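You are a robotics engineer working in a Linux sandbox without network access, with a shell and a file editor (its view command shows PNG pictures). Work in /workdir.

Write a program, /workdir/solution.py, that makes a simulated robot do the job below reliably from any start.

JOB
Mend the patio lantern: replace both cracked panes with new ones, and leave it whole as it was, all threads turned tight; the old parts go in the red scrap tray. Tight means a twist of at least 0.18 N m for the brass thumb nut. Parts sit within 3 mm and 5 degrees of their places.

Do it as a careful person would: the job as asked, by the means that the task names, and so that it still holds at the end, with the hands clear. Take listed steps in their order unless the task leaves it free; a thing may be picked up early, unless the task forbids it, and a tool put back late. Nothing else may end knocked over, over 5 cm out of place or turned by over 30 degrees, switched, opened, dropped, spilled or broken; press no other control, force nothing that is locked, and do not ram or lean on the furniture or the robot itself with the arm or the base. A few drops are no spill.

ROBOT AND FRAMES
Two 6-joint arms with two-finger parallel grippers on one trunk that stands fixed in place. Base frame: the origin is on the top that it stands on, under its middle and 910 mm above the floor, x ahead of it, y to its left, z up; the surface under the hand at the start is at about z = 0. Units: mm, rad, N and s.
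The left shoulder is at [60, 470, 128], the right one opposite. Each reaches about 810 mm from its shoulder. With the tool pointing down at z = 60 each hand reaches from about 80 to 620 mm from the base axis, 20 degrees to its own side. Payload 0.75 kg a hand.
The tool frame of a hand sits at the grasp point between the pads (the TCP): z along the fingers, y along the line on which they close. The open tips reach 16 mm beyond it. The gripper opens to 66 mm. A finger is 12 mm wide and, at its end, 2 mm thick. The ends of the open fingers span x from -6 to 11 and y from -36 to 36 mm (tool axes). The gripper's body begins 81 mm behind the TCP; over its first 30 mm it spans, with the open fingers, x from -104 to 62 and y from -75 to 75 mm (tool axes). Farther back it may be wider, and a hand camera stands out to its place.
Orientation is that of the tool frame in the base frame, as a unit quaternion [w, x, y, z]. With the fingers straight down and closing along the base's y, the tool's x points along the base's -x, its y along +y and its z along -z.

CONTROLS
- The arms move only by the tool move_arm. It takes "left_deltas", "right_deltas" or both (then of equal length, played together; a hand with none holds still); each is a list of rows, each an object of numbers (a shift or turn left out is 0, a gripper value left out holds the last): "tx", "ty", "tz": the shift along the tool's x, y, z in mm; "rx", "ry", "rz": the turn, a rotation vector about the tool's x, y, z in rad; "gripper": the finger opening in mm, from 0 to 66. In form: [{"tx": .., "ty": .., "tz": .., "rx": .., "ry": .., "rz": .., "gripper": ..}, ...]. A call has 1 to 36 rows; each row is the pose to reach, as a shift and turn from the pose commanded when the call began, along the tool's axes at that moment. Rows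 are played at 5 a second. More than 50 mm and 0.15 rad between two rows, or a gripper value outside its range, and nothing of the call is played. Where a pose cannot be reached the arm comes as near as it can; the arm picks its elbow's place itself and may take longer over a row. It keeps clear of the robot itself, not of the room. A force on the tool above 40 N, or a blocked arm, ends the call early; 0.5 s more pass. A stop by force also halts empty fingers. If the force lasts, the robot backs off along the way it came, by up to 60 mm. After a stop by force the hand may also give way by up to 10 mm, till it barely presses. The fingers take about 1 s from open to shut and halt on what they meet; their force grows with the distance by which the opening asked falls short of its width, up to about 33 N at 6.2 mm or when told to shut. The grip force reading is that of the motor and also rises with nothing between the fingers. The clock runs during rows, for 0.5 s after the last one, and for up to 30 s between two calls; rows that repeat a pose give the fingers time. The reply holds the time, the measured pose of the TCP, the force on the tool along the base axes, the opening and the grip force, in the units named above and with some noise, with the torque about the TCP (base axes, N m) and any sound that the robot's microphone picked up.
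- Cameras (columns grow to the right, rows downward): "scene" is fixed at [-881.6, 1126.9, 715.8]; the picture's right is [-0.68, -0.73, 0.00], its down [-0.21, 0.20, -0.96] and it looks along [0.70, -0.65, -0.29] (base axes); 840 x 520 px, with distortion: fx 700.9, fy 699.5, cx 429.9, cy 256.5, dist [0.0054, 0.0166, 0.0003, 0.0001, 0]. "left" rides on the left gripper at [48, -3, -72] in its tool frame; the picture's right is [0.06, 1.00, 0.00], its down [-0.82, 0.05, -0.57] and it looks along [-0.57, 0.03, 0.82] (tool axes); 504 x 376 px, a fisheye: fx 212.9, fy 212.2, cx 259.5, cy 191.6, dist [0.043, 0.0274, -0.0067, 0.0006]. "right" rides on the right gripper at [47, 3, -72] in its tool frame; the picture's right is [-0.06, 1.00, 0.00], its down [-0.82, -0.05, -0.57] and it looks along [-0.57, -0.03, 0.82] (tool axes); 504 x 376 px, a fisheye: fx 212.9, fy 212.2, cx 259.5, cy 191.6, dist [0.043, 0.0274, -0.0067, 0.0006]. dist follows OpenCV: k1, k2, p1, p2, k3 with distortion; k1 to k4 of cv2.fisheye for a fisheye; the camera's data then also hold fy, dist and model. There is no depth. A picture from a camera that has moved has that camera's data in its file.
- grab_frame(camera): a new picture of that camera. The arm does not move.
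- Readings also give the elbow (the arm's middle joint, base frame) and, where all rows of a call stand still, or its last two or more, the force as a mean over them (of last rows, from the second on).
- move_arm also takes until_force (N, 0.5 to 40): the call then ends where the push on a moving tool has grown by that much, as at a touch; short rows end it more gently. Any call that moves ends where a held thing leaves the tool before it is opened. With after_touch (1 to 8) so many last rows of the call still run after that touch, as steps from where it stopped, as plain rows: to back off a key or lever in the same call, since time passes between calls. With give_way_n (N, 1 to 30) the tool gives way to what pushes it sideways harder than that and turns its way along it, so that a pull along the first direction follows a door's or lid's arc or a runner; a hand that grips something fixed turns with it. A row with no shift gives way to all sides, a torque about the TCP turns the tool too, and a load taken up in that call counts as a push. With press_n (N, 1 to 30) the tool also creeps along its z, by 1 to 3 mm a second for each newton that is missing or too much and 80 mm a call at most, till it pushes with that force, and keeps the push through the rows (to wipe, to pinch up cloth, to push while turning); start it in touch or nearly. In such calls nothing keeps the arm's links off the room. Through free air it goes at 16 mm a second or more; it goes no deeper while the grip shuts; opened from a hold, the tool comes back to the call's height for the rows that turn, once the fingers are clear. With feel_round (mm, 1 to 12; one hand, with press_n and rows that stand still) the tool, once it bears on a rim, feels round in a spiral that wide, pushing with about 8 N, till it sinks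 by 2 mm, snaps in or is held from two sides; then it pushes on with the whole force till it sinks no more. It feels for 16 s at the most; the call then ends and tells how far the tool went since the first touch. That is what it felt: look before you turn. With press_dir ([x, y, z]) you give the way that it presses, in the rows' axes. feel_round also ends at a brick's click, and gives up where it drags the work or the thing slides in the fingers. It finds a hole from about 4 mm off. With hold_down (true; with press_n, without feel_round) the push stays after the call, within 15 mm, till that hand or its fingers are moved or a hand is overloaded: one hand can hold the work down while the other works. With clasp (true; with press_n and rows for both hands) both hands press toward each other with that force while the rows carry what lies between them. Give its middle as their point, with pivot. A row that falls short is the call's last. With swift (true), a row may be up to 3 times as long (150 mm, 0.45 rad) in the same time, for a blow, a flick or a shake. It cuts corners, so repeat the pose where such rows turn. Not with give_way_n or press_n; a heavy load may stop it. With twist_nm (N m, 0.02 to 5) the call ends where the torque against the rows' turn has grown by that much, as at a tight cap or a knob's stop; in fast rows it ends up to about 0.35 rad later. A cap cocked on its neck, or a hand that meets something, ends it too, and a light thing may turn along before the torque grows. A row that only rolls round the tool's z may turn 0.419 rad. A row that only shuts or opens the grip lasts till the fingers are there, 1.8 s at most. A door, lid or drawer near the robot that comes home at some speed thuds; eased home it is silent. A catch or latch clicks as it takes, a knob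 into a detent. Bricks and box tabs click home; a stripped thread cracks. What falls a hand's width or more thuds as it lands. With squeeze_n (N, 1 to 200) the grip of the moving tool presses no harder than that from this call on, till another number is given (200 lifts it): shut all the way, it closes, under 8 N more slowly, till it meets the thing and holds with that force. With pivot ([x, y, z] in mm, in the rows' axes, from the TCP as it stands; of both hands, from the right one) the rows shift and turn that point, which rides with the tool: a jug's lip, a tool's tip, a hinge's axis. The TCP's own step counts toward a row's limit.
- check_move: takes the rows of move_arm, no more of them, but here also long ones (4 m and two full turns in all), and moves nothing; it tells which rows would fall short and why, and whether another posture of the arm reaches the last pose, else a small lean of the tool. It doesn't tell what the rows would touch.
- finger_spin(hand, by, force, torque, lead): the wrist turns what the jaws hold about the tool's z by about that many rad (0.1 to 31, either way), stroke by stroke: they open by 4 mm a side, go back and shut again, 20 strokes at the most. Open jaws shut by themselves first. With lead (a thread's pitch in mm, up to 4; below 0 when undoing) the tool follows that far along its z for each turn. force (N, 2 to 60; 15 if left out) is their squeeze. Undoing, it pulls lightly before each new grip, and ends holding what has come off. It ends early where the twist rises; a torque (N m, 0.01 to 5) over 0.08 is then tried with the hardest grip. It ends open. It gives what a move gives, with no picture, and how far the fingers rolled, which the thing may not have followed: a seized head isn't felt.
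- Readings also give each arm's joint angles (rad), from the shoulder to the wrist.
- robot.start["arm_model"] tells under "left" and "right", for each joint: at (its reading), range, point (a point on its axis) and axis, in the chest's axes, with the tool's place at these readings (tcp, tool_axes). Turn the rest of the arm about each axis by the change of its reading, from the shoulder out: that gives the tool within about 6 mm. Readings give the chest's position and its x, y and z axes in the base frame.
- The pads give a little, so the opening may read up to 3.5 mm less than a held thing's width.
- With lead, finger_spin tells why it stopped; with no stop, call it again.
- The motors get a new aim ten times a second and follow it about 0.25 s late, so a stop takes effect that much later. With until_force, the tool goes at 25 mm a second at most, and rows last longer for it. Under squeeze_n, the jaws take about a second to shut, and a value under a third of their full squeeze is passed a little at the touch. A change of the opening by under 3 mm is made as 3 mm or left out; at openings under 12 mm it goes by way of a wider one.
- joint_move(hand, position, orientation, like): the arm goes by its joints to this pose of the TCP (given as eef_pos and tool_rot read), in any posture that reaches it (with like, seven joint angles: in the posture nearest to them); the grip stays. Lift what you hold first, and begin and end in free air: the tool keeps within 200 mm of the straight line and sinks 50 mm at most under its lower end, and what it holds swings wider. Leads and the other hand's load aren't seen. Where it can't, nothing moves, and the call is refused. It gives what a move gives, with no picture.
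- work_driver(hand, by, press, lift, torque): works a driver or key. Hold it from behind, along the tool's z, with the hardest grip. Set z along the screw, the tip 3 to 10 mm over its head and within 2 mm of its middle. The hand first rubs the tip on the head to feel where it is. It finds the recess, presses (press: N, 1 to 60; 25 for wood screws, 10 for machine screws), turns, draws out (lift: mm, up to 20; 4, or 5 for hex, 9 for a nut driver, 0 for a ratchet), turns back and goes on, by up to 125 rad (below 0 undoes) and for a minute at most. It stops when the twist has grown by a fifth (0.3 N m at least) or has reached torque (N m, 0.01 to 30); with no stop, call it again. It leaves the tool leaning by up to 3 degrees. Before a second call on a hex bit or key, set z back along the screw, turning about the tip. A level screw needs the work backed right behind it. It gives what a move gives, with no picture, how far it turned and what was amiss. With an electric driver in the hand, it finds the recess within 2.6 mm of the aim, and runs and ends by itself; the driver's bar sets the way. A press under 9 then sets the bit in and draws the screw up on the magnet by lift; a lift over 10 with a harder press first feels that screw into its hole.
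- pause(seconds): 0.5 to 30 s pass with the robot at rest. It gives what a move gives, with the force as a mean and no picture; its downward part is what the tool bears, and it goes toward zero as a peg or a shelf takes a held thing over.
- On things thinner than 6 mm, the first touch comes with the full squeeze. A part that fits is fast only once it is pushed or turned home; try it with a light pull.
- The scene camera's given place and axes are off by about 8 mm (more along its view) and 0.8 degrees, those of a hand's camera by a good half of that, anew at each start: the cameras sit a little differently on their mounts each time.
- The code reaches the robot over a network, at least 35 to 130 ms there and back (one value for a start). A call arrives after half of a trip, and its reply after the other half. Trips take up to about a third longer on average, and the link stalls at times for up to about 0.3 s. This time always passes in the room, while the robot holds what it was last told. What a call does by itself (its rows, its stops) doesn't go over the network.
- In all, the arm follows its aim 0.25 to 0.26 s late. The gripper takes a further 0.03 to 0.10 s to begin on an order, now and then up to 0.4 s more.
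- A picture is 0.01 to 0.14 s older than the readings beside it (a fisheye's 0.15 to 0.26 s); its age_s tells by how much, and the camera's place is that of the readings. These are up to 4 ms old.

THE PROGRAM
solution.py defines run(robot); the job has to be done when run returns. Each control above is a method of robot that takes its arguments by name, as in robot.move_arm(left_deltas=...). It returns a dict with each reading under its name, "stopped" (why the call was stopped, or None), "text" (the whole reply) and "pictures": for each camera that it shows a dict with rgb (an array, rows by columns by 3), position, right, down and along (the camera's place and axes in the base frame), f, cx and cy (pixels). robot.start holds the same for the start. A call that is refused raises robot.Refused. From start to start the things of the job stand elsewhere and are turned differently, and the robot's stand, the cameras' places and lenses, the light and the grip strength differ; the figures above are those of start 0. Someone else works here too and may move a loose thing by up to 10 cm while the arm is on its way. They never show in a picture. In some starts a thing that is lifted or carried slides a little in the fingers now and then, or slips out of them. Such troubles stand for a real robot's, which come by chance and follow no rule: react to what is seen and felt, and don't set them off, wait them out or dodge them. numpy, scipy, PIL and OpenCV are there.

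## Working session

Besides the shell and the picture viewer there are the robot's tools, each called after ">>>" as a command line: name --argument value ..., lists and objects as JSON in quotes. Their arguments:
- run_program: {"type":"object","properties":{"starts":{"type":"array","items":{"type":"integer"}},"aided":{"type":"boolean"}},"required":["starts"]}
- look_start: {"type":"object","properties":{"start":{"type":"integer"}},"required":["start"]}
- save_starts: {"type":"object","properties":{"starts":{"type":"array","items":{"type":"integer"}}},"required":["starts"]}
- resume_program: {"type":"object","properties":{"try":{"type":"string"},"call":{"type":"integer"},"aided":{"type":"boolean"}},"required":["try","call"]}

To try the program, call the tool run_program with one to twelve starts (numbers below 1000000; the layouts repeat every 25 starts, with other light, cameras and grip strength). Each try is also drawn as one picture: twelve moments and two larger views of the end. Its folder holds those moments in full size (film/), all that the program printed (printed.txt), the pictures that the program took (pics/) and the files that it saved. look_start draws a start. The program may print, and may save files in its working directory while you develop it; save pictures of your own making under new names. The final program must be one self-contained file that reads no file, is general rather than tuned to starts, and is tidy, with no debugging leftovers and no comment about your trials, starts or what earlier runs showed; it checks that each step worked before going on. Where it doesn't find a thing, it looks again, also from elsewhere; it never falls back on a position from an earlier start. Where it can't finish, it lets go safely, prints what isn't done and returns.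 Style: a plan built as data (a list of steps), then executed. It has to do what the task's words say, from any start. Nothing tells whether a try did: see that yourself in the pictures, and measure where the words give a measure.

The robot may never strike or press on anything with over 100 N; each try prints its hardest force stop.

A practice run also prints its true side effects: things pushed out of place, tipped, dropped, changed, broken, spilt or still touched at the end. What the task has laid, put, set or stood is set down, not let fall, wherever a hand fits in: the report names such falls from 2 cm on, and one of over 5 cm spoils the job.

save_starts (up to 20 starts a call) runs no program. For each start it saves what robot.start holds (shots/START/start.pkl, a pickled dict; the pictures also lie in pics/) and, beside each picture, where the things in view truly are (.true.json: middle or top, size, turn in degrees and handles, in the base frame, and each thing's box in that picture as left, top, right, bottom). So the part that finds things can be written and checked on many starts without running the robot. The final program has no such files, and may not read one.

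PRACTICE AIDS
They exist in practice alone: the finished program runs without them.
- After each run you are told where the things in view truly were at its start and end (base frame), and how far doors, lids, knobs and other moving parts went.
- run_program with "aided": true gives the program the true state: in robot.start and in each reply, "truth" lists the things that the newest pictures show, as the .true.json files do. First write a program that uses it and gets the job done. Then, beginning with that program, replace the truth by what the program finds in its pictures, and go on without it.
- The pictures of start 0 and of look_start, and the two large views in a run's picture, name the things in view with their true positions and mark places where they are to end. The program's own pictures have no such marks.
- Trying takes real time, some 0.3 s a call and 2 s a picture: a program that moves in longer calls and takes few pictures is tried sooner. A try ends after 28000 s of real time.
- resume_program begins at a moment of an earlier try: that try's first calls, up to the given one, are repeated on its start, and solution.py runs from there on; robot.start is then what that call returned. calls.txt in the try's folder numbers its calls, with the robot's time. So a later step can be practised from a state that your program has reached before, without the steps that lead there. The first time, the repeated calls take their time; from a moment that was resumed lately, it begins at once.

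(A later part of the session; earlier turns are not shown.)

```bash
cd /workdir && wc -l src/*.py && cat src/a_geometry.py src/b_vision.py src/c_models.py
```

```text
  148 src/a_geometry.py
  290 src/b_vision.py
  101 src/c_models.py
  220 src/d_arm.py
  148 src/e_world.py
  252 src/f_finding.py
  162 src/g_handling.py
  163 src/h_walking.py
  226 src/i_parts.py
  279 src/j_panes.py
   28 src/k_plan.py
   53 src/l_run.py
 2070 total
"""Mend the patio lantern: open it, swap the two cracked panes, close it and tighten its nuts."""
from collections import namedtuple
from itertools import chain, product

import cv2
import numpy as np
from scipy import ndimage
from scipy.spatial.transform import Rotation

# ---------------------------------------------------------------- geometry

X, Y, Z = np.eye(3)
DEG = np.pi / 180


def unit(v):
    v = np.asarray(v, float)
    return v / np.maximum(np.linalg.norm(v, axis=-1, keepdims=True), 1e-12)


def wrap(angle, period=2 * np.pi):
    return (angle + period / 2) % period - period / 2


def pose(at=(0, 0, 0), turn=(0, 0, 0)):
    """A 4 x 4 pose from a position and a rotation vector or matrix."""
    turn = np.asarray(turn, float)
    T = np.eye(4)
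    T[:3, :3] = turn if turn.ndim == 2 else cv2.Rodrigues(turn)[0]
    T[:3, 3] = at
    return T


def shift(x=0.0, y=0.0, z=0.0):
    return pose((x, y, z))


def about(axis, angle):
    return pose(turn=np.asarray(axis) * angle)


def around(point, axis, angle):
    """A turn about an axis through a point."""
    return pose(point) @ about(axis, angle) @ pose(-np.asarray(point))


def inv(T):
    return pose(-T[:3, :3].T @ T[:3, 3], T[:3, :3].T)


def carry(T, points):
    return np.asarray(points, float) @ T[:3, :3].T + T[:3, 3]


def rotvec(T):
    return Rotation.from_matrix(T[:3, :3]).as_rotvec()


def twist(T):
    return np.r_[T[:3, 3], rotvec(T)]


def untwist(v):
    return pose(v[:3], v[3:])


def yaw_of(T):
    return np.arctan2(T[1, 0] - T[0, 1], T[0, 0] + T[1, 1])


def tilt_of(T):
    return np.arccos(np.clip(T[2, 2], -1, 1))


def flat(x, y, z, yaw):
    return pose((x, y, z), Z * yaw)


def levelled(T, focus):
    """The upright pose that keeps one point of a body where it is."""
    turn = about(Z, yaw_of(T))
    return pose(carry(T, focus) - carry(turn, focus)) @ turn


def apart(A, B, point=(0, 0, 0)):
    return np.linalg.norm(carry(A, point) - carry(B, point))


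DOWN = about(Y, np.pi)

# -------------------------------------------------------------- kinematics

SIDE = {"left": -1, "right": 1}
UPPER_ARM, ELBOW_OFFSET, FOREARM, HAND = 305.9, 0.196, 300.0, 200.0


def shoulder(side):
    return np.array([60.0, -470.0 * SIDE[side], 128.0])


def links(side, q):
    """The frames after each joint; the last one is the tool."""
    frames = [pose(shoulder(side), Z * q[0])]
    frames.append(frames[-1] @ about(Y, q[1]))
    elbow = UPPER_ARM * np.array([np.sin(ELBOW_OFFSET), 0, np.cos(ELBOW_OFFSET)])
    frames.append(frames[-1] @ pose(elbow, Y * q[2]))
    frames.append(frames[-1] @ about(Z, q[3]))
    frames.append(frames[-1] @ pose(Z * FOREARM, Y * q[4]))
    frames.append(frames[-1] @ pose(Z * HAND, Z * q[5]))
    return frames


def forward(side, q):
    return links(side, q)[-1]


def screws(side, q, point):
    """For each joint, how a point of the hand shifts and turns with it."""
    frames = np.array(links(side, q))
    axes = frames[np.arange(6), :3, [2, 1, 1, 2, 1, 2]]
    return np.c_[np.cross(axes, point - frames[:, :3, 3]), axes]


def backward(side, T):
    """Joint angles for a tool pose (elbow up, wrist bent down), or None out of reach."""
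    wrist = T[:3, 3] - HAND * T[:3, 2] - shoulder(side)
    span = np.linalg.norm(wrist)
    bend = (span ** 2 - UPPER_ARM ** 2 - FOREARM ** 2) / (2 * UPPER_ARM * FOREARM)
    if abs(bend) >= 1:
        return None
    bend = np.arccos(bend)
    waist = np.arctan2(wrist[1], wrist[0])
    upper = (np.arctan2(np.hypot(*wrist[:2]), wrist[2])
             - np.arctan2(FOREARM * np.sin(bend), UPPER_ARM + FOREARM * np.cos(bend)))
    R = (about(Z, waist) @ about(Y, upper + bend))[:3, :3].T @ T[:3, :3]
    return np.array([waist, upper - ELBOW_OFFSET, bend + ELBOW_OFFSET, np.arctan2(R[1, 2], R[0, 2]),
                     np.arccos(np.clip(R[2, 2], -1, 1)), np.arctan2(R[2, 1], -R[2, 0])])


def read_joints(side, reply):
    q = np.delete(np.array(reply[side + "_joint angles"], float), 2)
    return q * [SIDE[side], 1, 1, SIDE[side], 1, SIDE[side]]


def read_pose(side, reply):
    w, x, y, z = reply[side + "_tool_rot"]
    return pose(reply[side + "_eef_pos"], Rotation.from_quat([x, y, z, w]).as_matrix())


# ------------------------------------------------------------------ pictures

class View:
    """One picture with its lens model, white-balanced on the table top."""

    def __init__(self, picture):
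        rgb = picture["rgb"].astype(np.float32)
        total = rgb.sum(axis=2)
        grey = (np.ptp(rgb, axis=2) < 0.12 * total) & (total > np.percentile(total, 60))
        white = np.median(rgb[grey], axis=0) if grey.sum() > 500 else np.full(3, 180.0)
        self.rgb = rgb / white.astype(np.float32)
        self.size = np.array(rgb.shape[1::-1])
        self.focal = np.array([picture["f"], picture.get("fy", picture["f"])])
        self.centre = np.array([picture["cx"], picture["cy"]])
        self.dist = np.array(picture["dist"], float)
        self.fisheye = picture["model"] == "fisheye"
        axes = np.c_[picture["right"], picture["down"], picture["along"]]
        self.pose = pose(picture["position"], Rotation.from_matrix(axes).as_matrix())

    def _radius(self, angle):
        k = self.dist
        if self.fisheye:
            s = angle ** 2
            return angle * (1 + s * (k[0] + s * (k[1] + s * (k[2] + s * k[3]))))
        t = np.tan(np.minimum(angle, 1.2))
        return t * (1 + t ** 2 * (k[0] + t ** 2 * k[1]))

    def project(self, points):
        across = np.maximum(np.hypot(points[..., 0], points[..., 1]), 1e-9)
        scale = self._radius(np.arctan2(across, points[..., 2])) / across
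        return self.centre + self.focal * points[..., :2] * scale[..., None]

    def rays(self, pixels):
        offset = (np.asarray(pixels, float) - self.centre) / self.focal
        angles = np.linspace(0, 1.6 if self.fisheye else 1.2, 1500)
        angle = np.interp(np.linalg.norm(offset, axis=-1), self._radius(angles), angles)[..., None]
        return np.concatenate([unit(offset) * np.sin(angle), np.cos(angle)], axis=-1)

    def inside(self, pixels, margin=2):
        ok = np.all((pixels >= margin) & (pixels <= self.size - 1 - margin), axis=-1)
        if self.fisheye:
            ok &= np.linalg.norm(pixels - self.centre, axis=-1) < 250 - margin
        return ok

    def colours(self, pixels):
        where = [pixels[..., 1], pixels[..., 0]]
        return np.stack([ndimage.map_coordinates(self.rgb[..., c], where, order=1, mode="nearest")
                         for c in range(3)], axis=-1)


def ramp(value, low, high):
    return np.clip((value - low) / (high - low), 0, 1)


def likeness(material, rgb):
    """How much a white-balanced colour looks like a material, from 0 to 1."""
    total = rgb.sum(axis=-1) + 0.08
    r, g, b = np.moveaxis(rgb, -1, 0) / total
    if material == "blue":
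        return ramp(b - r, 0.04, 0.26)
    if material == "glass":
        return ramp(b - r, 0.01, 0.09)
    if material == "brass":
        return ramp(np.minimum(r, 1.2 * g) - b, 0.08, 0.30)
    if material == "copper":
        return ramp(r - b, 0.08, 0.30) * ramp(g - b, -0.02, 0.04)
    if material == "wood":
        return ramp(r - b, 0.10, 0.26) * ramp(g - b, 0.03, 0.09)
    if material == "wax":
        return ramp(r - b, -0.12, 0.02)
    if material == "hole":
        return -0.6 * np.log(rgb[..., 1] + 0.05)
    if material == "red":
        return ramp(r - g, 0.15, 0.45) * ramp(g - b, 0.10, 0.05)
    return ramp(total, 1.2, 0.7) * ramp(np.ptp(rgb, axis=-1), 0.20, 0.10)


# -------------------------------------------------------------- solid models

class Box:
    def __init__(self, material, low, high, bevel=0.0, traced=True):
        self.material, self.bevel, self.traced = material, bevel, traced
        self.low, self.high = np.array(low, float), np.array(high, float)

    def hit(self, eye, rays):
        rays = np.where(np.abs(rays) < 1e-9, 1e-9, rays)
        a, b = (self.low - eye) / rays, (self.high - eye) / rays
        near, far = np.minimum(a, b).max(axis=-1), np.maximum(a, b).min(axis=-1)
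        return np.where((near < far) & (near > 0), near, np.inf)

    def outline(self, eye, step):
        """Points on the silhouette, their tangents and a direction that leads outward."""
        ends = (self.low + self.bevel, self.high - self.bevel)
        for along in range(3):
            i, j = (along + 1) % 3, (along + 2) % 3
            for si in (0, 1):
                for sj in (0, 1):
                    corner, out = np.zeros(3), np.zeros(3)
                    corner[i], corner[j] = ends[si][i], ends[sj][j]
                    out[i], out[j] = 2 * si - 1, 2 * sj - 1
                    facing = (eye - corner) * out
                    if facing[i] * facing[j] > 0:
                        continue
                    first, last = ends[0][along], ends[1][along]
                    count = int((last - first) / step)
                    points = np.tile(corner, (count, 1))
                    points[:, along] = first + (np.arange(count) + 0.5) * (last - first) / max(count, 1)
                    yield points, np.eye(3)[along], out, self.bevel


class Drum:
    def __init__(self, material, at, radius, bottom, top, traced=True):
        self.material, self.radius, self.traced = material, radius, traced
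        self.centre, self.bottom, self.top = at * (1.0, 1.0, 0.0), at[2] + bottom, at[2] + top

    def hit(self, eye, rays):
        eye = eye - self.centre
        a = np.maximum((rays[..., :2] ** 2).sum(axis=-1), 1e-12)
        b = rays[..., :2] @ eye[:2]
        room = b ** 2 - a * (eye[:2] @ eye[:2] - self.radius ** 2)
        root = np.sqrt(np.maximum(room, 0))
        rise = np.where(np.abs(rays[..., 2]) < 1e-9, 1e-9, rays[..., 2])
        c, d = (self.bottom - eye[2]) / rise, (self.top - eye[2]) / rise
        near = np.maximum((-b - root) / a, np.minimum(c, d))
        far = np.minimum((-b + root) / a, np.maximum(c, d))
        return np.where((room > 0) & (near < far) & (near > 0), near, np.inf)

    def outline(self, eye, step):
        angles = np.linspace(0, 2 * np.pi, max(int(2 * np.pi * self.radius / step), 12), endpoint=False)
        out = np.c_[np.cos(angles), np.sin(angles), np.zeros(len(angles))]
        rim = self.centre + self.radius * out
        for height, up in ((self.top, 1), (self.bottom, -1)):
            keep = np.sum((eye - rim) * out, axis=1) * (eye[2] - height) * up < 0
            yield rim[keep] + Z * height, np.cross(Z, out[keep]), out[keep] + Z * up, 0.0
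        if np.hypot(*(eye - self.centre)[:2]) > 1.5 * self.radius:
            heights = np.arange(self.bottom + step / 2, self.top, step)
            for sign in (-1, 1):
                yield self.centre + np.outer(heights, Z), Z, sign * np.cross(Z, eye - self.centre), self.radius


def cast(bodies, rays):
    """Distance to, and material of, the first solid along camera rays; bodies are (pose in camera, solids)."""
    depth = np.full(rays.shape[:-1], np.inf)
    material = np.full(rays.shape[:-1], "", dtype="U6")
    for T, solids in bodies:
        eye, local = inv(T)[:3, 3], rays @ T[:3, :3]
        for solid in solids:
            distance = solid.hit(eye, local)
            nearer = distance < depth
            depth[nearer], material[nearer] = distance[nearer], solid.material
    return depth, material


class Edges:
    """Points of a model's edges, with the pixels where they are expected or were found."""

    def __init__(self, view, T, points, tangents, outward, materials):
        self.view, self.points, self.materials = view, points, np.asarray(materials)
        self.pixels = view.project(carry(T, points))
        across = unit(view.project(carry(T, points + 0.2 * tangents)) - self.pixels)[:, ::-1] * [1, -1]
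        away = view.project(carry(T, points + 0.2 * outward)) - self.pixels
        self.normals = across * np.sign(np.sum(across * away, axis=1))[:, None]
        self.keep(view.inside(self.pixels, 4) & (carry(T, points)[:, 2] > 0))

    def keep(self, chosen):
        for name in ("points", "materials", "pixels", "normals"):
            setattr(self, name, getattr(self, name)[chosen])
        return self

    def measure(self, reach):
        """Find each edge in the picture within reach pixels; keeps those that were found."""
        steps = np.arange(-reach - 3, reach + 3.1, 0.5)
        where = self.pixels[:, None] + steps[:, None] * self.normals[:, None]
        profile = self.view.colours(where)
        like = np.zeros(profile.shape[:2])
        for material in set(self.materials):
            mine = self.materials == material
            like[mine] = likeness(material, profile[mine])
        bright = ~np.isin(self.materials, ("black", "hole"))
        blocked = ~self.view.inside(where) | ((likeness("black", profile) > 0.5) & bright[:, None])
        drop = like[:, 3:-9] - like[:, 9:-3]
        drop[blocked[:, :-12] | blocked[:, 12:] | blocked[:, 9:-3] | blocked[:, 3:-9]] = 0
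        best = np.argmax(drop * np.exp(-0.5 * (steps[6:-6] / (reach + 1)) ** 2), axis=1)
        rows = np.arange(len(best))
        offset = steps[6:-6][best] if len(best) else np.zeros(0)
        for _ in range(2):
            near = offset[:, None] + np.arange(-2, 2.1, 0.5)
            strip = self.view.colours(self.pixels[:, None] + near[..., None] * self.normals[:, None])
            contrast = strip[:, 0] - strip[:, -1]
            share = np.sum((strip - strip[:, -1:]) * contrast[:, None], axis=2)
            share /= np.sum(contrast ** 2, axis=1)[:, None] + 1e-6
            offset = offset + np.clip(0.5 * (share.sum(axis=1) - 0.5) - 2, -1.5, 1.5)
        self.wanted = self.materials[~blocked[:, len(steps) // 2 - 6:len(steps) // 2 + 7].any(axis=1)]
        self.pixels = self.pixels + offset[:, None] * self.normals
        return self.keep(drop[rows, best] > 0.35)

    def misfit(self, T):
        return np.sum((self.view.project(carry(T, self.points)) - self.pixels) * self.normals, axis=1)


def outline(view, T, solids, others=(), spacing=3.0):
    """The visible edges of a body where it stands out against another material."""
    eye = inv(T)[:3, 3]
    points, tangents, outward, materials = [], [], [], []
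    for solid in (s for s in solids if s.traced):
        middle = (solid.low + solid.high) / 2 if isinstance(solid, Box) else solid.centre + Z * solid.top
        step = spacing * np.linalg.norm(middle - eye) / view.focal[0]
        for p, tangent, out, radius in solid.outline(eye, step):
            tangent = np.broadcast_to(tangent, p.shape)
            normal = unit(np.cross(tangent, p - eye))
            normal *= np.sign(np.sum(normal * out, axis=-1))[:, None]
            points.append(p + radius * normal)
            tangents.append(tangent)
            outward.append(normal)
            materials += [solid.material] * len(p)
    edges = Edges(view, T, *(np.concatenate(a) for a in (points, tangents, outward)), materials)
    probes = edges.pixels[:, None] + np.array([-1.2, 1.5, 3.0])[:, None] * edges.normals[:, None]
    depth, found = cast([(T, solids), *others], view.rays(probes))
    distance = np.linalg.norm(carry(T, edges.points), axis=1)
    return edges.keep((found[:, 0] == edges.materials) & np.all(found[:, 1:] != edges.materials[:, None], axis=1)
                      & (depth.min(axis=1) > distance - 12) & (depth[:, 1] > distance - 5))


def robust_solve(misfit, x, spread, scale, noise, rounds=4):
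    """Gauss-Newton with Cauchy weights; x is held near zero with the given spread."""
    for _ in range(rounds):
        error = misfit(x)
        steps = 1e-3 * spread
        J = np.stack([(misfit(x + h * e) - error) / h for h, e in zip(steps, np.eye(len(x)))], axis=1)
        weight = 1 / (1 + (error / scale) ** 2) / noise ** 2
        information = J.T @ (weight[:, None] * J) + np.diag(spread ** -2.0)
        x = x - np.linalg.solve(information, J.T @ (weight * error) + x / spread ** 2)
    return x, information


Fit = namedtuple("Fit", "pose covariance quality count")


def fit(view, T, solids, spread, focus, others=(), reaches=(12, 6, 3, 2)):
    """Refine a body's pose in the camera frame by its edges; spread is the doubt about T at the focus."""
    def place(x):
        return T @ pose(focus) @ untwist(x) @ pose(-np.asarray(focus))

    x, spread = np.zeros(6), np.array(spread, float)
    for reach in reaches:
        edges = outline(view, place(x), solids, others).measure(reach)
        if len(edges.points) < 12:
            return Fit(T, np.diag(spread ** 2), 0.0, 0)
        x, information = robust_solve(lambda x: edges.misfit(place(x)), x, spread,
                                      max(reach / 5, 0.4), max(reach / 2, 1.0), 3)
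    good = edges.materials[np.abs(edges.misfit(place(x))) < 1.0]
    kinds, wanted = np.unique(edges.wanted, return_counts=True)
    shares = [min(np.sum(good == kind) / count, 1) for kind, count in zip(kinds, wanted)]
    quality = np.average(shares, weights=np.sqrt(wanted)) if len(kinds) and np.all(np.abs(x) < 4 * spread) else 0.0
    return Fit(place(x), np.linalg.inv(information), quality, len(good))


def search(view, seeds, solids, period, window):
    """Likely poses of an upright body near some seed poses, best first, by the contrast along its outline."""
    maps = {kind: cv2.GaussianBlur(likeness(kind, view.rgb), (0, 0), 1.5)
            for kind in {solid.material for solid in solids if solid.traced} - {"hole"}}
    dark = cv2.dilate((likeness("black", view.rgb) > 0.5).astype(np.uint8), np.ones((5, 5), np.uint8))
    moves = np.array([(x, y, 0) for x, y in product(np.linspace(-window, window, 15), repeat=2)])
    scored = []
    for seed, yaw in product(seeds, np.arange(0, period, 12 * DEG) if period else [0.0]):
        T = seed @ about(Z, yaw)
        edges = outline(view, inv(view.pose) @ T, solids, spacing=5)
        pixels = view.project(carry(inv(view.pose), carry(T, edges.points) + moves[:, None]))
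        probes = pixels + np.array([-3.5, 3.5])[:, None, None, None] * edges.normals
        column, row = np.moveaxis(np.clip(np.rint(probes), 0, view.size - 1).astype(int), -1, 0)
        seen = view.inside(probes).all(axis=0) & ~dark[row, column].any(axis=0)
        contrast = np.zeros(seen.shape)
        for kind, like in maps.items():
            inner, outer = like[row, column]
            contrast += (inner - outer) * seen * (edges.materials == kind)
        score = contrast.sum(axis=1) / (seen.sum(axis=1) + 12)
        scored.append((score.max(), pose(moves[score.argmax()]) @ T))
    return [T for score, T in sorted(scored, key=lambda entry: -entry[0]) if score > 0.15]


def blobs(view, material, height):
    """Where patches of a material lie, if they are at this height: position and width in mm."""
    mask = cv2.morphologyEx((likeness(material, view.rgb) > 0.5).astype(np.uint8), cv2.MORPH_OPEN, np.ones((3, 3)))
    _, _, stats, centres = cv2.connectedComponentsWithStats(mask)
    for area, centre in sorted(zip(stats[1:, 4], centres[1:]), key=lambda entry: -entry[0]):
        ray = view.pose[:3, :3] @ view.rays(centre)
        if ray[2] < -0.25:
            distance = (height - view.pose[2, 3]) / ray[2]
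            yield view.pose[:3, 3] + distance * ray, np.sqrt(area) * distance / view.focal[0]

# -------------------------------------------------------------------- models

STUD, STUD_TIP, POST_TOP = 52.5, 170.0, 143.0
PANE_HALF, PANE_HEIGHT, PANE_FLOOR = 46.5, 113.0, 28.0
SLOT_FLOOR, TRAY_FLOOR, NUT_TOP = 8.0, 4.0, 17.0
CORNERS = np.array([(1, 1), (-1, 1), (-1, -1), (1, -1)])

# Where each part belongs in the lantern; a pane's frame is at the middle of its lower edge, with x along it.
SEATS = {"frame": shift(z=143), "roof": shift(z=153),
         "first nut": shift(STUD, STUD, 157), "second nut": shift(-STUD, -STUD, 157)}
WINDOWS = [about(Z, k * np.pi / 2) @ shift(0, -50, PANE_FLOOR) for k in range(4)]
SLOTS = [shift(0, y, SLOT_FLOOR) for y in (-25, 25)]


def body_solids(at):
    solids = [Box("blue", at + (-70, -70, 0), at + (70, 70, 28), 2), Drum("wax", at, 21.05, 28, 73)]
    for x, y in CORNERS:
        post = at + (50 * x, 50 * y, 0)
        solids += [Box("blue", post + (-7, -7, 28), post + (7, 7, POST_TOP), traced=False),
                   Drum("brass", at + (STUD * x, STUD * y, 0), 2.92, POST_TOP, 168.7 if x == y else 149)]
    return solids


def frame_solids(at):
    bars = [((-64, -64), (64, -42)), ((-64, 42), (64, 64)), ((-64, -42), (-42, 42)), ((42, -42), (64, 42))]
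    return [Box("copper", at + (*low, 0), at + (*high, 10)) for low, high in bars]


def roof_solids(at):
    return [Box("blue", at + (-74, -74, 0), at + (74, 74, 4)), Drum("blue", at, 17, 4, 57, traced=False)]


def nut_solids(at):
    return [Drum("brass", at, 12.55, 16.7, 16.8), Drum("brass", at, 12.5, 5, 16.7, traced=False),
            Drum("hole", at, 3.2, 16.8, 16.9)]


def pane_solids(at):
    return [Box("glass", at + (-PANE_HALF, -1.5, 0), at + (PANE_HALF, 1.5, PANE_HEIGHT))]


def tray_solids(at):
    return [Box("red", at + (-120, -85, 0), at + (120, 85, 30))]


def block_solids(at):
    return [Box("wood", at + (-60, -55, 0), at + (60, 55, 34))]


# colour and height are those of the patch that gives a thing away; period is the turn that leaves it the same.
Kind = namedtuple("Kind", "solids colour height width period hull")
NUT = Kind(nut_solids, "brass", 12, 26, 0, [(13, 13, 0, 17)])
KINDS = {"lantern": Kind(body_solids, "blue", 110, 150, np.pi, [(70, 70, 0, 28), (57, 57, 28, 170)]),
         "frame": Kind(frame_solids, "copper", 8, 100, np.pi / 2, [(64, 64, 0, 10)]),
         "roof": Kind(roof_solids, "blue", 10, 148, np.pi / 2, [(74, 74, 0, 4), (42, 42, 4, 20), (17, 17, 20, 72)]),
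         "first nut": NUT, "second nut": NUT,
         "pane": Kind(pane_solids, "glass", 2, 100, np.pi, [(PANE_HALF, 1.5, 0, PANE_HEIGHT)]),
         "tray": Kind(tray_solids, "red", 18, 200, np.pi, [(120, 85, 0, 30)]),
         "block": Kind(block_solids, "wood", 25, 115, np.pi, [(60, 55, 0, 34), (47, 31, 34, 121)])}

# Grasps are poses of the tool in a part's frame; width is what the fingers read on it, weight is in N.
Part = namedtuple("Part", "grasps opening width weight")
QUARTERS = [about(Z, k * np.pi / 2) for k in range(4)]
NUT_PART = Part([flat(0, 0, 18.5, k * np.pi / 4) @ DOWN for k in range(8)], 38, 23.5, 0.6)
PANE_GRASP = shift(11.5, 0, 99) @ about(X, np.pi)
PARTS = {"roof": Part([turn @ flat(0, 0, 43, np.pi / 4) @ DOWN for turn in QUARTERS], 60, 32.0, 3.0),
         "frame": Part([turn @ flat(53, 0, 15.5, way * np.pi / 2) @ DOWN for turn in QUARTERS for way in (1, -1)],
                       40, 21.0, 2.0),
         "first nut": NUT_PART, "second nut": NUT_PART,
         "pane": Part([PANE_GRASP], 24, 1.8, 0.7)}

MOUNT = {"left": pose((47.5, -2.97, -71.55), (-0.4908, -0.4614, 1.4590)),
         "right": pose((47.4, 2.97, -71.40), (-0.4687, -0.4980, 1.5733))}
FINGER_LINES = [((8.68, 2.85, 12.29), (16.47, 19.69, -26.26), (1, 1, 0.3), 14),
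                ((6.51, 0.02, 14.45), (0.0, -0.06, 14.21), (0, -1, 1), 5),
                ((-2.64, 0.29, 10.99), (-19.16, 4.92, -34.98), (-1, -1, 0), 16)]


def finger_edges(view, T, opening):
    parts = []
    for first, last, out, count in FINGER_LINES:
        for mirror in np.array([[1, -1, 1], [1, 1, 1]]):
            points = (np.linspace(first, last, count) + Y * opening / 2) * mirror
            parts.append((points, np.tile(unit(points[-1] - points[0]), (count, 1)),
                          np.tile(unit(out) * mirror, (count, 1))))
    points, tangents, outward = (np.concatenate(a) for a in zip(*parts))
    return Edges(view, T, points, tangents, outward, ["black"] * len(points))


def fit_mount(side, views):
    """The camera's pose in the tool frame, from pictures of the fingers at several openings."""
    def tool_in_camera(x):
        return inv(MOUNT[side] @ untwist(x))

    x = np.zeros(6)
    for reach in (30, 20, 12, 6, 3, 2):
        found = [finger_edges(view, tool_in_camera(x), view.opening).measure(reach) for view in views]
        x, _ = robust_solve(lambda x: np.concatenate([edges.misfit(tool_in_camera(x)) for edges in found]), x,
                            np.array([5, 5, 5, 0.006, 0.006, 0.006]), max(reach / 5, 0.3), max(reach / 5, 0.6))
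    return inv(tool_in_camera(x))
```

```bash
cd /workdir && cat src/d_arm.py src/e_world.py
```

```text
# --------------------------------------------------------------- arm control

STIFFNESS = np.array([130.0, 400.0, 250.0, 65.0, 90.0, 8.0])
JOINT_LOW = np.array([-1.10, -1.2, 0.42, -2.0, 0.30, -2.90])
JOINT_HIGH = np.array([1.315, 1.15, 2.70, 2.0, 2.16, 2.90])
ROW_KEYS = ("tx", "ty", "tz", "rx", "ry", "rz")


class Trouble(Exception):
    """A step did not work out."""


class Slip(Trouble):
    """A held thing has left the fingers; it was last at this pose."""

    def __init__(self, name, T):
        super().__init__(f"the {name} has slipped out of the fingers")
        self.name, self.pose = name, T


def droop(q):
    """How far the soft joints sag under gravity, and the dead band that friction gives them."""
    upper, fore = np.sin(q[1] + ELBOW_OFFSET), np.sin(q[1] + q[2])
    sag = np.array([0, 0.0175 * upper + 0.014 * fore, 0.0066 * fore, 0, 0, 0])
    return sag, np.array([0.0021, 0.0084 * upper + 0.0156 * fore, 0.0087, 0.0032, 0.0047, 0.0024])


class Arm:
    """One arm. Poses are true ones: the readings corrected by the calibrated joint offsets."""

    def __init__(self, robot, side):
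        self.robot, self.side, self.reply = robot, side, robot.start
        self.offsets, self.mount, self.bias = np.zeros(6), MOUNT[side], np.zeros(6)
        self.load = self.view = None
        self.guess_command()

    def call(self, control, **arguments):
        self.reply = getattr(self.robot, control)(**arguments)
        if self.load and self.opening < max(PARTS[self.load.name].width - 6, 0.7):
            load, self.load = self.load, None
            self.guess_command()
            raise Slip(load.name, self.tool @ load.pose)
        return self.reply

    def reading(self, name):
        return np.array(self.reply[f"{self.side}_{name}"], float)

    @property
    def joints(self):
        coarse = read_joints(self.side, self.reply)
        fine = backward(self.side, read_pose(self.side, self.reply))
        if fine is None or np.abs(wrap(fine - coarse)).max() > 0.012:
            return coarse
        return coarse + wrap(fine - coarse)

    @property
    def tool(self):
        return forward(self.side, self.joints + self.offsets)

    @property
    def opening(self):
        return float(self.reading("opening"))

    @property
    def bearing(self):
        """The upward force on the tool, taken from shoulder and elbow so that their friction shows little."""
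        levers = screws(self.side, self.joints, links(self.side, self.joints)[4][:3, 3])[1:3, :3]
        return levers[:, 2] @ levers @ self.reading("contact_force") / (levers[:, 2] @ levers[:, 2])

    def solve(self, T, margin=0.0):
        """The joint readings at a tool pose, or None where the arm can't take it."""
        q = backward(self.side, T)
        if q is None:
            return None
        q = q - self.offsets
        mirrored = q * [SIDE[self.side], 1, 1, 1, 1, 1]
        room = margin * np.array([1, 2, 5, 2, 1, 2])
        return q if np.all((mirrored > JOINT_LOW + room) & (mirrored < JOINT_HIGH - room)) else None

    def need(self, T):
        q = self.solve(T)
        if q is None:
            raise Trouble(f"the {self.side} arm can't reach {np.round(T[:3, 3])}")
        return q

    def raised(self, T, rise):
        """A pose above T, leaning toward the shoulder about its lowest point as far as the reach needs."""
        foot = carry(T, Z * (self.load.hang if self.load else 0.0))
        axis = unit(np.cross(Z, shoulder(self.side) - foot))
        poses = (shift(z=rise) @ around(foot, axis, lean) @ T for lean in np.arange(0, 0.9, 0.03))
        return next((P for P in poses if self.reaches(P)), None)

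    def above(self, T, rise):
        P = self.raised(T, rise)
        if P is None:
            raise Trouble(f"the {self.side} arm can't get above {np.round(T[:3, 3])}")
        return P

    def reaches(self, T):
        q = self.solve(T)
        return q is not None and q[2] > JOINT_LOW[2] + 0.08

    def guess_command(self):
        """Rows count from the commanded pose; after a stop it is only known roughly."""
        self.command = forward(self.side, self.joints - droop(self.joints)[0] - self.bias)
        self.aim, self.anchored = self.tool, False

    def anchor(self):
        """Command the present pose in absolute terms, so that the commanded pose is known again."""
        self.bias = np.zeros(6)
        T = forward(self.side, self.joints - droop(self.joints)[0])
        x, y, z, w = map(float, Rotation.from_matrix(T[:3, :3]).as_quat())
        self.call("joint_move", hand=self.side, position=T[:3, 3].tolist(), orientation=[w, x, y, z],
                  like=self.reading("joint angles").tolist())
        self.command, self.anchored = T, True

    def play(self, commands, gripper=None, **options):
        """Send joint-space commands as rows."""
        poses, last = [], self.command
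        for T in (forward(self.side, q) for q in commands):
            step = twist(inv(last) @ T)
            count = int(max(np.linalg.norm(step[:3]) / 48, np.linalg.norm(step[3:]) / 0.145)) + 1
            poses += [last @ untwist(step * (i + 1) / count) for i in range(count)]
            last = T
        while poses:
            rows = []
            for T in poses[:36]:
                step = twist(inv(self.command) @ T)
                if rows and np.linalg.norm(step[3:]) > 2.8:
                    break
                rows.append(dict(zip(ROW_KEYS, map(float, step))))
                if gripper is not None:
                    rows[-1]["gripper"] = float(gripper)
            reply = self.call("move_arm", **{self.side + "_deltas": rows}, **options)
            self.command, poses = poses[len(rows) - 1], poses[len(rows):]
            if reply["stopped"] or "out of reach" in reply["text"]:
                self.guess_command()
                raise Trouble(f"the {self.side} arm was stopped on its way")

    def follow(self, path, gripper=None, push=(0, 0, 0), lead=1.0, relax=True, start=None, **options):
        """Go through joint readings, leading each joint by its sag, its friction and the wanted push."""
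        path = np.array(path)
        moves = np.diff(np.vstack([self.joints if start is None else start, path]), axis=0)
        ways = np.clip(moves * len(path) / (0.15 * np.abs(moves).sum(axis=0) + 0.0015), -1, 1)
        commands, weight = [], PARTS[self.load.name].weight if self.load else 0.0
        for q, way, force in zip(path, ways, np.broadcast_to(push, (len(path), 3))):
            sag, friction = droop(q)
            levers = screws(self.side, q, forward(self.side, q)[:3, 3])[:, :3] / 1000
            rest = q - sag - self.bias + levers @ (force + Z * weight) / STIFFNESS
            commands.append(rest + lead * friction * way)
        if relax:
            commands += [commands[-1], commands[-1], rest]
        self.aim, self.bias = forward(self.side, path[-1] + self.offsets), 0.6 * self.bias
        self.play(commands, gripper, **options)

    def swing(self, last, gripper=None):
        """A free move to these joint readings."""
        if not self.anchored:
            self.anchor()
        first = self.joints
        points = [forward(self.side, q)[:3, 3] for q in np.linspace(first, last, 6)]
        way, turn = np.linalg.norm(np.diff(points, axis=0), axis=1).sum(), np.abs(last - first)
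        count = int(max(way / 34, (turn[0] + turn[5]) / 0.13, turn.max() / 0.10)) + 2
        share = np.arange(1, count + 1) / count
        share = 0.5 * share + 0.25 * (1 - np.cos(np.pi * share))
        self.follow(first + share[:, None] * (last - first), gripper)

    def straight(self, first, last, step):
        turn, way = rotvec(last @ inv(first)), last[:3, 3] - first[:3, 3]
        count = int(max(np.linalg.norm(way), 250 * np.linalg.norm(turn)) / step) + 1
        return [self.need(pose(first[:3, 3] + way * s, (pose(turn=turn * s) @ first)[:3, :3]))
                for s in np.arange(1, count + 1) / count]

    def line(self, T, step=12.0, **options):
        """A straight move of the tool; step is the way in mm per row."""
        self.follow(self.straight(self.tool, T, step), **options)

    def settle(self, T, tolerance=0.8, point=(0, 0, 0), tries=8):
        """Correct in free air until a point of the tool is at its place; returns the miss."""
        goal = self.need(T)
        for attempt in range(tries + 1):
            miss = np.linalg.norm((carry(self.tool, point) - carry(T, point)) * [1, 1, 0.5])
            if attempt == tries or (miss < tolerance and np.linalg.norm(rotvec(inv(T) @ self.tool)) < 0.012):
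                return miss
            error = self.joints - goal
            self.bias = self.bias + np.sign(error) * np.maximum(np.abs(error) - 0.002, 0) * (0.5 if attempt else 0.3)
            self.follow([goal])

    def jiggle(self, point, moves):
        """Shift a point of the tool by (x, y, yaw) moves with waist and wrist alone, so that the push stays."""
        base = backward(self.side, self.command)
        used = [0, 4, 5]
        gain = screws(self.side, self.joints + self.offsets, carry(self.tool, point))[used][:, [0, 1, 5]]
        turns = np.zeros((len(moves), 6))
        turns[:, used] = np.asarray(moves) @ np.linalg.inv(gain)
        ways = np.clip(np.diff(turns, axis=0, prepend=0 * turns[:1]) / 0.0003, -1, 1)
        self.play([*(base + turns + droop(base)[1] * ways), base + turns[-1]])

    def roll(self, angle, step=0.4, **options):
        """Turn the tool about its own axis."""
        count = int(abs(angle) / step) + 1
        rows = [{"rz": float(angle * min(i + 1, count) / count)} for i in range(count + 1)]
        self.call("move_arm", **{self.side + "_deltas": rows}, **options)
        self.command = self.command @ about(Z, angle)
        if self.reply["stopped"]:
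            self.guess_command()
        return not self.reply["stopped"]

    def grip(self, opening, squeeze=200):
        row = {"gripper": float(opening)}
        self.call("move_arm", **{self.side + "_deltas": [row, row]}, squeeze_n=squeeze)
        return self.opening

    def look(self):
        self.call("pause", seconds=0.5)
        view = View(self.robot.grab_frame(camera=self.side)["pictures"][self.side])
        view.arm, view.joints, view.opening, view.pose = self, self.joints, self.opening, self.tool @ self.mount
        view.load, self.view = self.load, view
        return view

# --------------------------------------------------------------------- world

FINGER_BALLS = np.array([(3, 1, 9, 5), (1, 4, -6, 9), (0, 8, -26, 16), (0, 14, -50, 24)], float)
HAND_BALLS = np.array([(x, y, -96, 15) for x in np.linspace(-89, 47, 5) for y in np.linspace(-60, 60, 5)]
                      + [(50, 0, -80, 24), (0, 0, -150, 50), (0, 0, -200, 45)])
FIXTURES = [(shift(-30, 0, 0), (45, 45, 0, 300)), (shift(10, 480, 0), (125, 115, 0, 90)),
            (shift(10, -480, 0), (125, 115, 0, 90)), (shift(745, 0, 0), (200, 900, 0, 280))]
TABLE = (np.eye(4), (2000, 2000, -50, 0))
UNSEEN = (np.eye(4), (2000, 2000, 0, 235))
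WORK_AREA = np.array([(-20, -830), (570, 830)])

Load = namedtuple("Load", "name pose balls hang")
Sighting = namedtuple("Sighting", "view name stay fit focus")


def as_load(name, T):
    """A thing in the hand, at pose T in the tool frame."""
    points = carry(T, [(x * half_x, y * half_y, z) for half_x, half_y, bottom, top in KINDS[name].hull
                       for x, y, z in product((-1, -0.5, 0, 0.5, 1), (-1, 0, 1), (bottom, (bottom + top) / 2, top))])
    return Load(name, T, np.c_[points, np.full(len(points), 2.0)], points[:, 2].max())


def box_gap(points, T, hull):
    """Signed distance of points from a box (half widths, bottom, top) at pose T."""
    half_x, half_y, bottom, top = hull
    out = np.abs(carry(inv(T), points) - (0, 0, (bottom + top) / 2)) - (half_x, half_y, (top - bottom) / 2)
    return np.linalg.norm(np.maximum(out, 0), axis=-1) + np.minimum(out.max(axis=-1), 0)


def arm_balls(arm, q, opening):
    """Balls (x, y, z, radius) that cover forearm, hand and load."""
    frames = links(arm.side, q + arm.offsets)
    finger = FINGER_BALLS + (0, opening / 2, 0, 0)
    local = np.vstack([finger, finger * (1, -1, 1, 1), HAND_BALLS] + ([arm.load.balls] if arm.load else []))
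    forearm = np.linspace(frames[2][:3, 3], frames[4][:3, 3], 5)
    return np.vstack([np.c_[carry(frames[-1], local[:, :3]), local[:, 3]], np.c_[forearm, np.full(5, 40.0)]])


class World:
    """The two arms and what is known about the things on the table."""

    def __init__(self, robot):
        self.robot = robot
        self.arms = [Arm(robot, side) for side in SIDE]
        self.poses = {}
        self.mounted = dict.fromkeys(SEATS, 0.0)
        self.stocked = {0, 1}
        self.cracked, self.empty, self.fallen = set(), set(), set()
        self.sightings = []
        self.worker = self.home = None
        self.surveyed = False

    def other(self, arm):
        return self.arms[arm is self.arms[0]]

    def seat(self, name):
        """A mounted part's pose in the lantern: a nut that isn't run down stands higher."""
        return shift(z=self.mounted.get(name, 0.0)) @ SEATS[name]

    def solids(self, name):
        solids = KINDS[name].solids(np.zeros(3))
        if name == "lantern":
            if "roof" in self.mounted:
                solids = [solids[0], Box("blue", (-60, -60, 28), (60, 60, 153), traced=False)]
            else:
                corners = [carry(W, [(-43, -1.5, 0), (43, 1.5, PANE_HEIGHT)])
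                           for k, W in enumerate(WINDOWS) if k not in self.empty]
                solids += [Box("glass", ends.min(axis=0), ends.max(axis=0), traced=False) for ends in corners]
            for part in self.mounted:
                if part != "frame" or "roof" not in self.mounted:
                    solids += KINDS[part].solids(self.seat(part)[:3, 3])
        if name == "block":
            solids += [Box("glass", SLOTS[k][:3, 3] + (-PANE_HALF, -4, 26), SLOTS[k][:3, 3] + (PANE_HALF, 4, 113),
                           traced=False) for k in self.stocked]
        return solids

    def others(self, view, *names):
        """The bodies that may hide a thing in a view."""
        bodies = [(name, inv(view.pose) @ T) for name, T in self.poses.items()]
        if view.load:
            bodies.append((view.load.name, inv(view.arm.mount) @ view.load.pose))
        return [(T, self.solids(name)) for name, T in bodies if name not in names]

    def obstacles(self, skip=()):
        boxes = [TABLE, *FIXTURES] + ([] if {"lantern", "block", "tray"} <= set(self.poses) else [UNSEEN])
        placed = dict(self.poses)
        if "lantern" in placed:
            placed.update({part: placed["lantern"] @ self.seat(part) for part in self.mounted})
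        return boxes + [(T, hull) for name, T in placed.items() if name not in skip for hull in KINDS[name].hull]

    def gaps(self, arm, postures, opening=None, obstacles=None):
        """How much room the arm has in each posture."""
        balls = np.array([arm_balls(arm, q, arm.opening if opening is None else opening) for q in postures])
        centres = balls[..., :3]
        gaps = [box_gap(centres, T, hull) for T, hull in obstacles or self.obstacles()]
        other = self.other(arm)
        theirs = arm_balls(other, other.joints, other.opening)
        gaps.append((np.linalg.norm(centres[:, :, None] - theirs[:, :3], axis=-1) - theirs[:, 3]).min(axis=-1))
        return (np.min(gaps, axis=0) - balls[..., 3]).min(axis=1)

    def handiest(self, arm, options, opening, obstacles, costs=None, room=4.0):
        """Of several series of tool poses, the index of the most convenient one that the arm can go through."""
        ranked = []
        for index, poses in enumerate(options):
            postures = [arm.solve(T, 0.008) for T in poses]
            if all(q is not None for q in postures) and np.ptp(postures, axis=0).max() < 2.5:
                way, wrist = np.linalg.norm(postures[0] - arm.joints), np.abs(postures[0][3:] - (0, 1.5, 0)).max()
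                ranked.append((0.1 * way + 0.3 * wrist + (costs[index] if costs else 0), index, postures))
        return next((index for _, index, postures in sorted(ranked)
                     if self.gaps(arm, postures, opening, obstacles).min() > room), None)

    def routes(self, arm, T):
        last = arm.need(T)
        yield [last]
        for rise in (45, 100, 170):
            up, over = (None if P is None else arm.need(P) for P in (arm.raised(arm.tool, rise), arm.raised(T, rise)))
            for route in ([up, last], [over, last], [up, over, last]):
                if all(q is not None for q in route):
                    yield route
            hubs = [np.array([q[0], -0.15, 1.25, 0.0, 2.04, q[5]]) for q in (arm.joints, last)]
            yield [q for q in (up, *hubs, over, last) if q is not None]

    def travel(self, arm, T, gripper=None):
        """Take the hand to a pose by the first route that keeps clear of everything."""
        opening = max(arm.opening, gripper or 0)
        best = None
        for route in self.routes(arm, T):
            stops = [arm.joints, *route]
            postures = np.vstack([np.linspace(a, b, 14) for a, b in zip(stops, stops[1:])])
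            gaps = self.gaps(arm, postures, opening)
            points = np.array([forward(arm.side, q)[:3, 3] for q in postures])
            wanted = np.min([np.full(len(gaps), 25.0)] + [gaps[end] + 0.25 * np.linalg.norm(points - points[end], axis=1)
                                                          for end in (0, -1)], axis=0)
            spare = (gaps - wanted).min()
            if best is None or spare > best[0]:
                best = spare, route
            if spare > -3:
                break
        if best[0] < -20:
            raise Trouble(f"the {arm.side} arm has no free way to {np.round(T[:3, 3])}")
        for q in best[1]:
            arm.swing(q, gripper)

    def rest(self, arm):
        """Draw an arm back to its own side."""
        if abs(arm.tool[1, 3]) < 400 or arm.tool[2, 3] < 300:
            self.travel(arm, pose(shoulder(arm.side) + (250, 0, 210)) @ DOWN)
```

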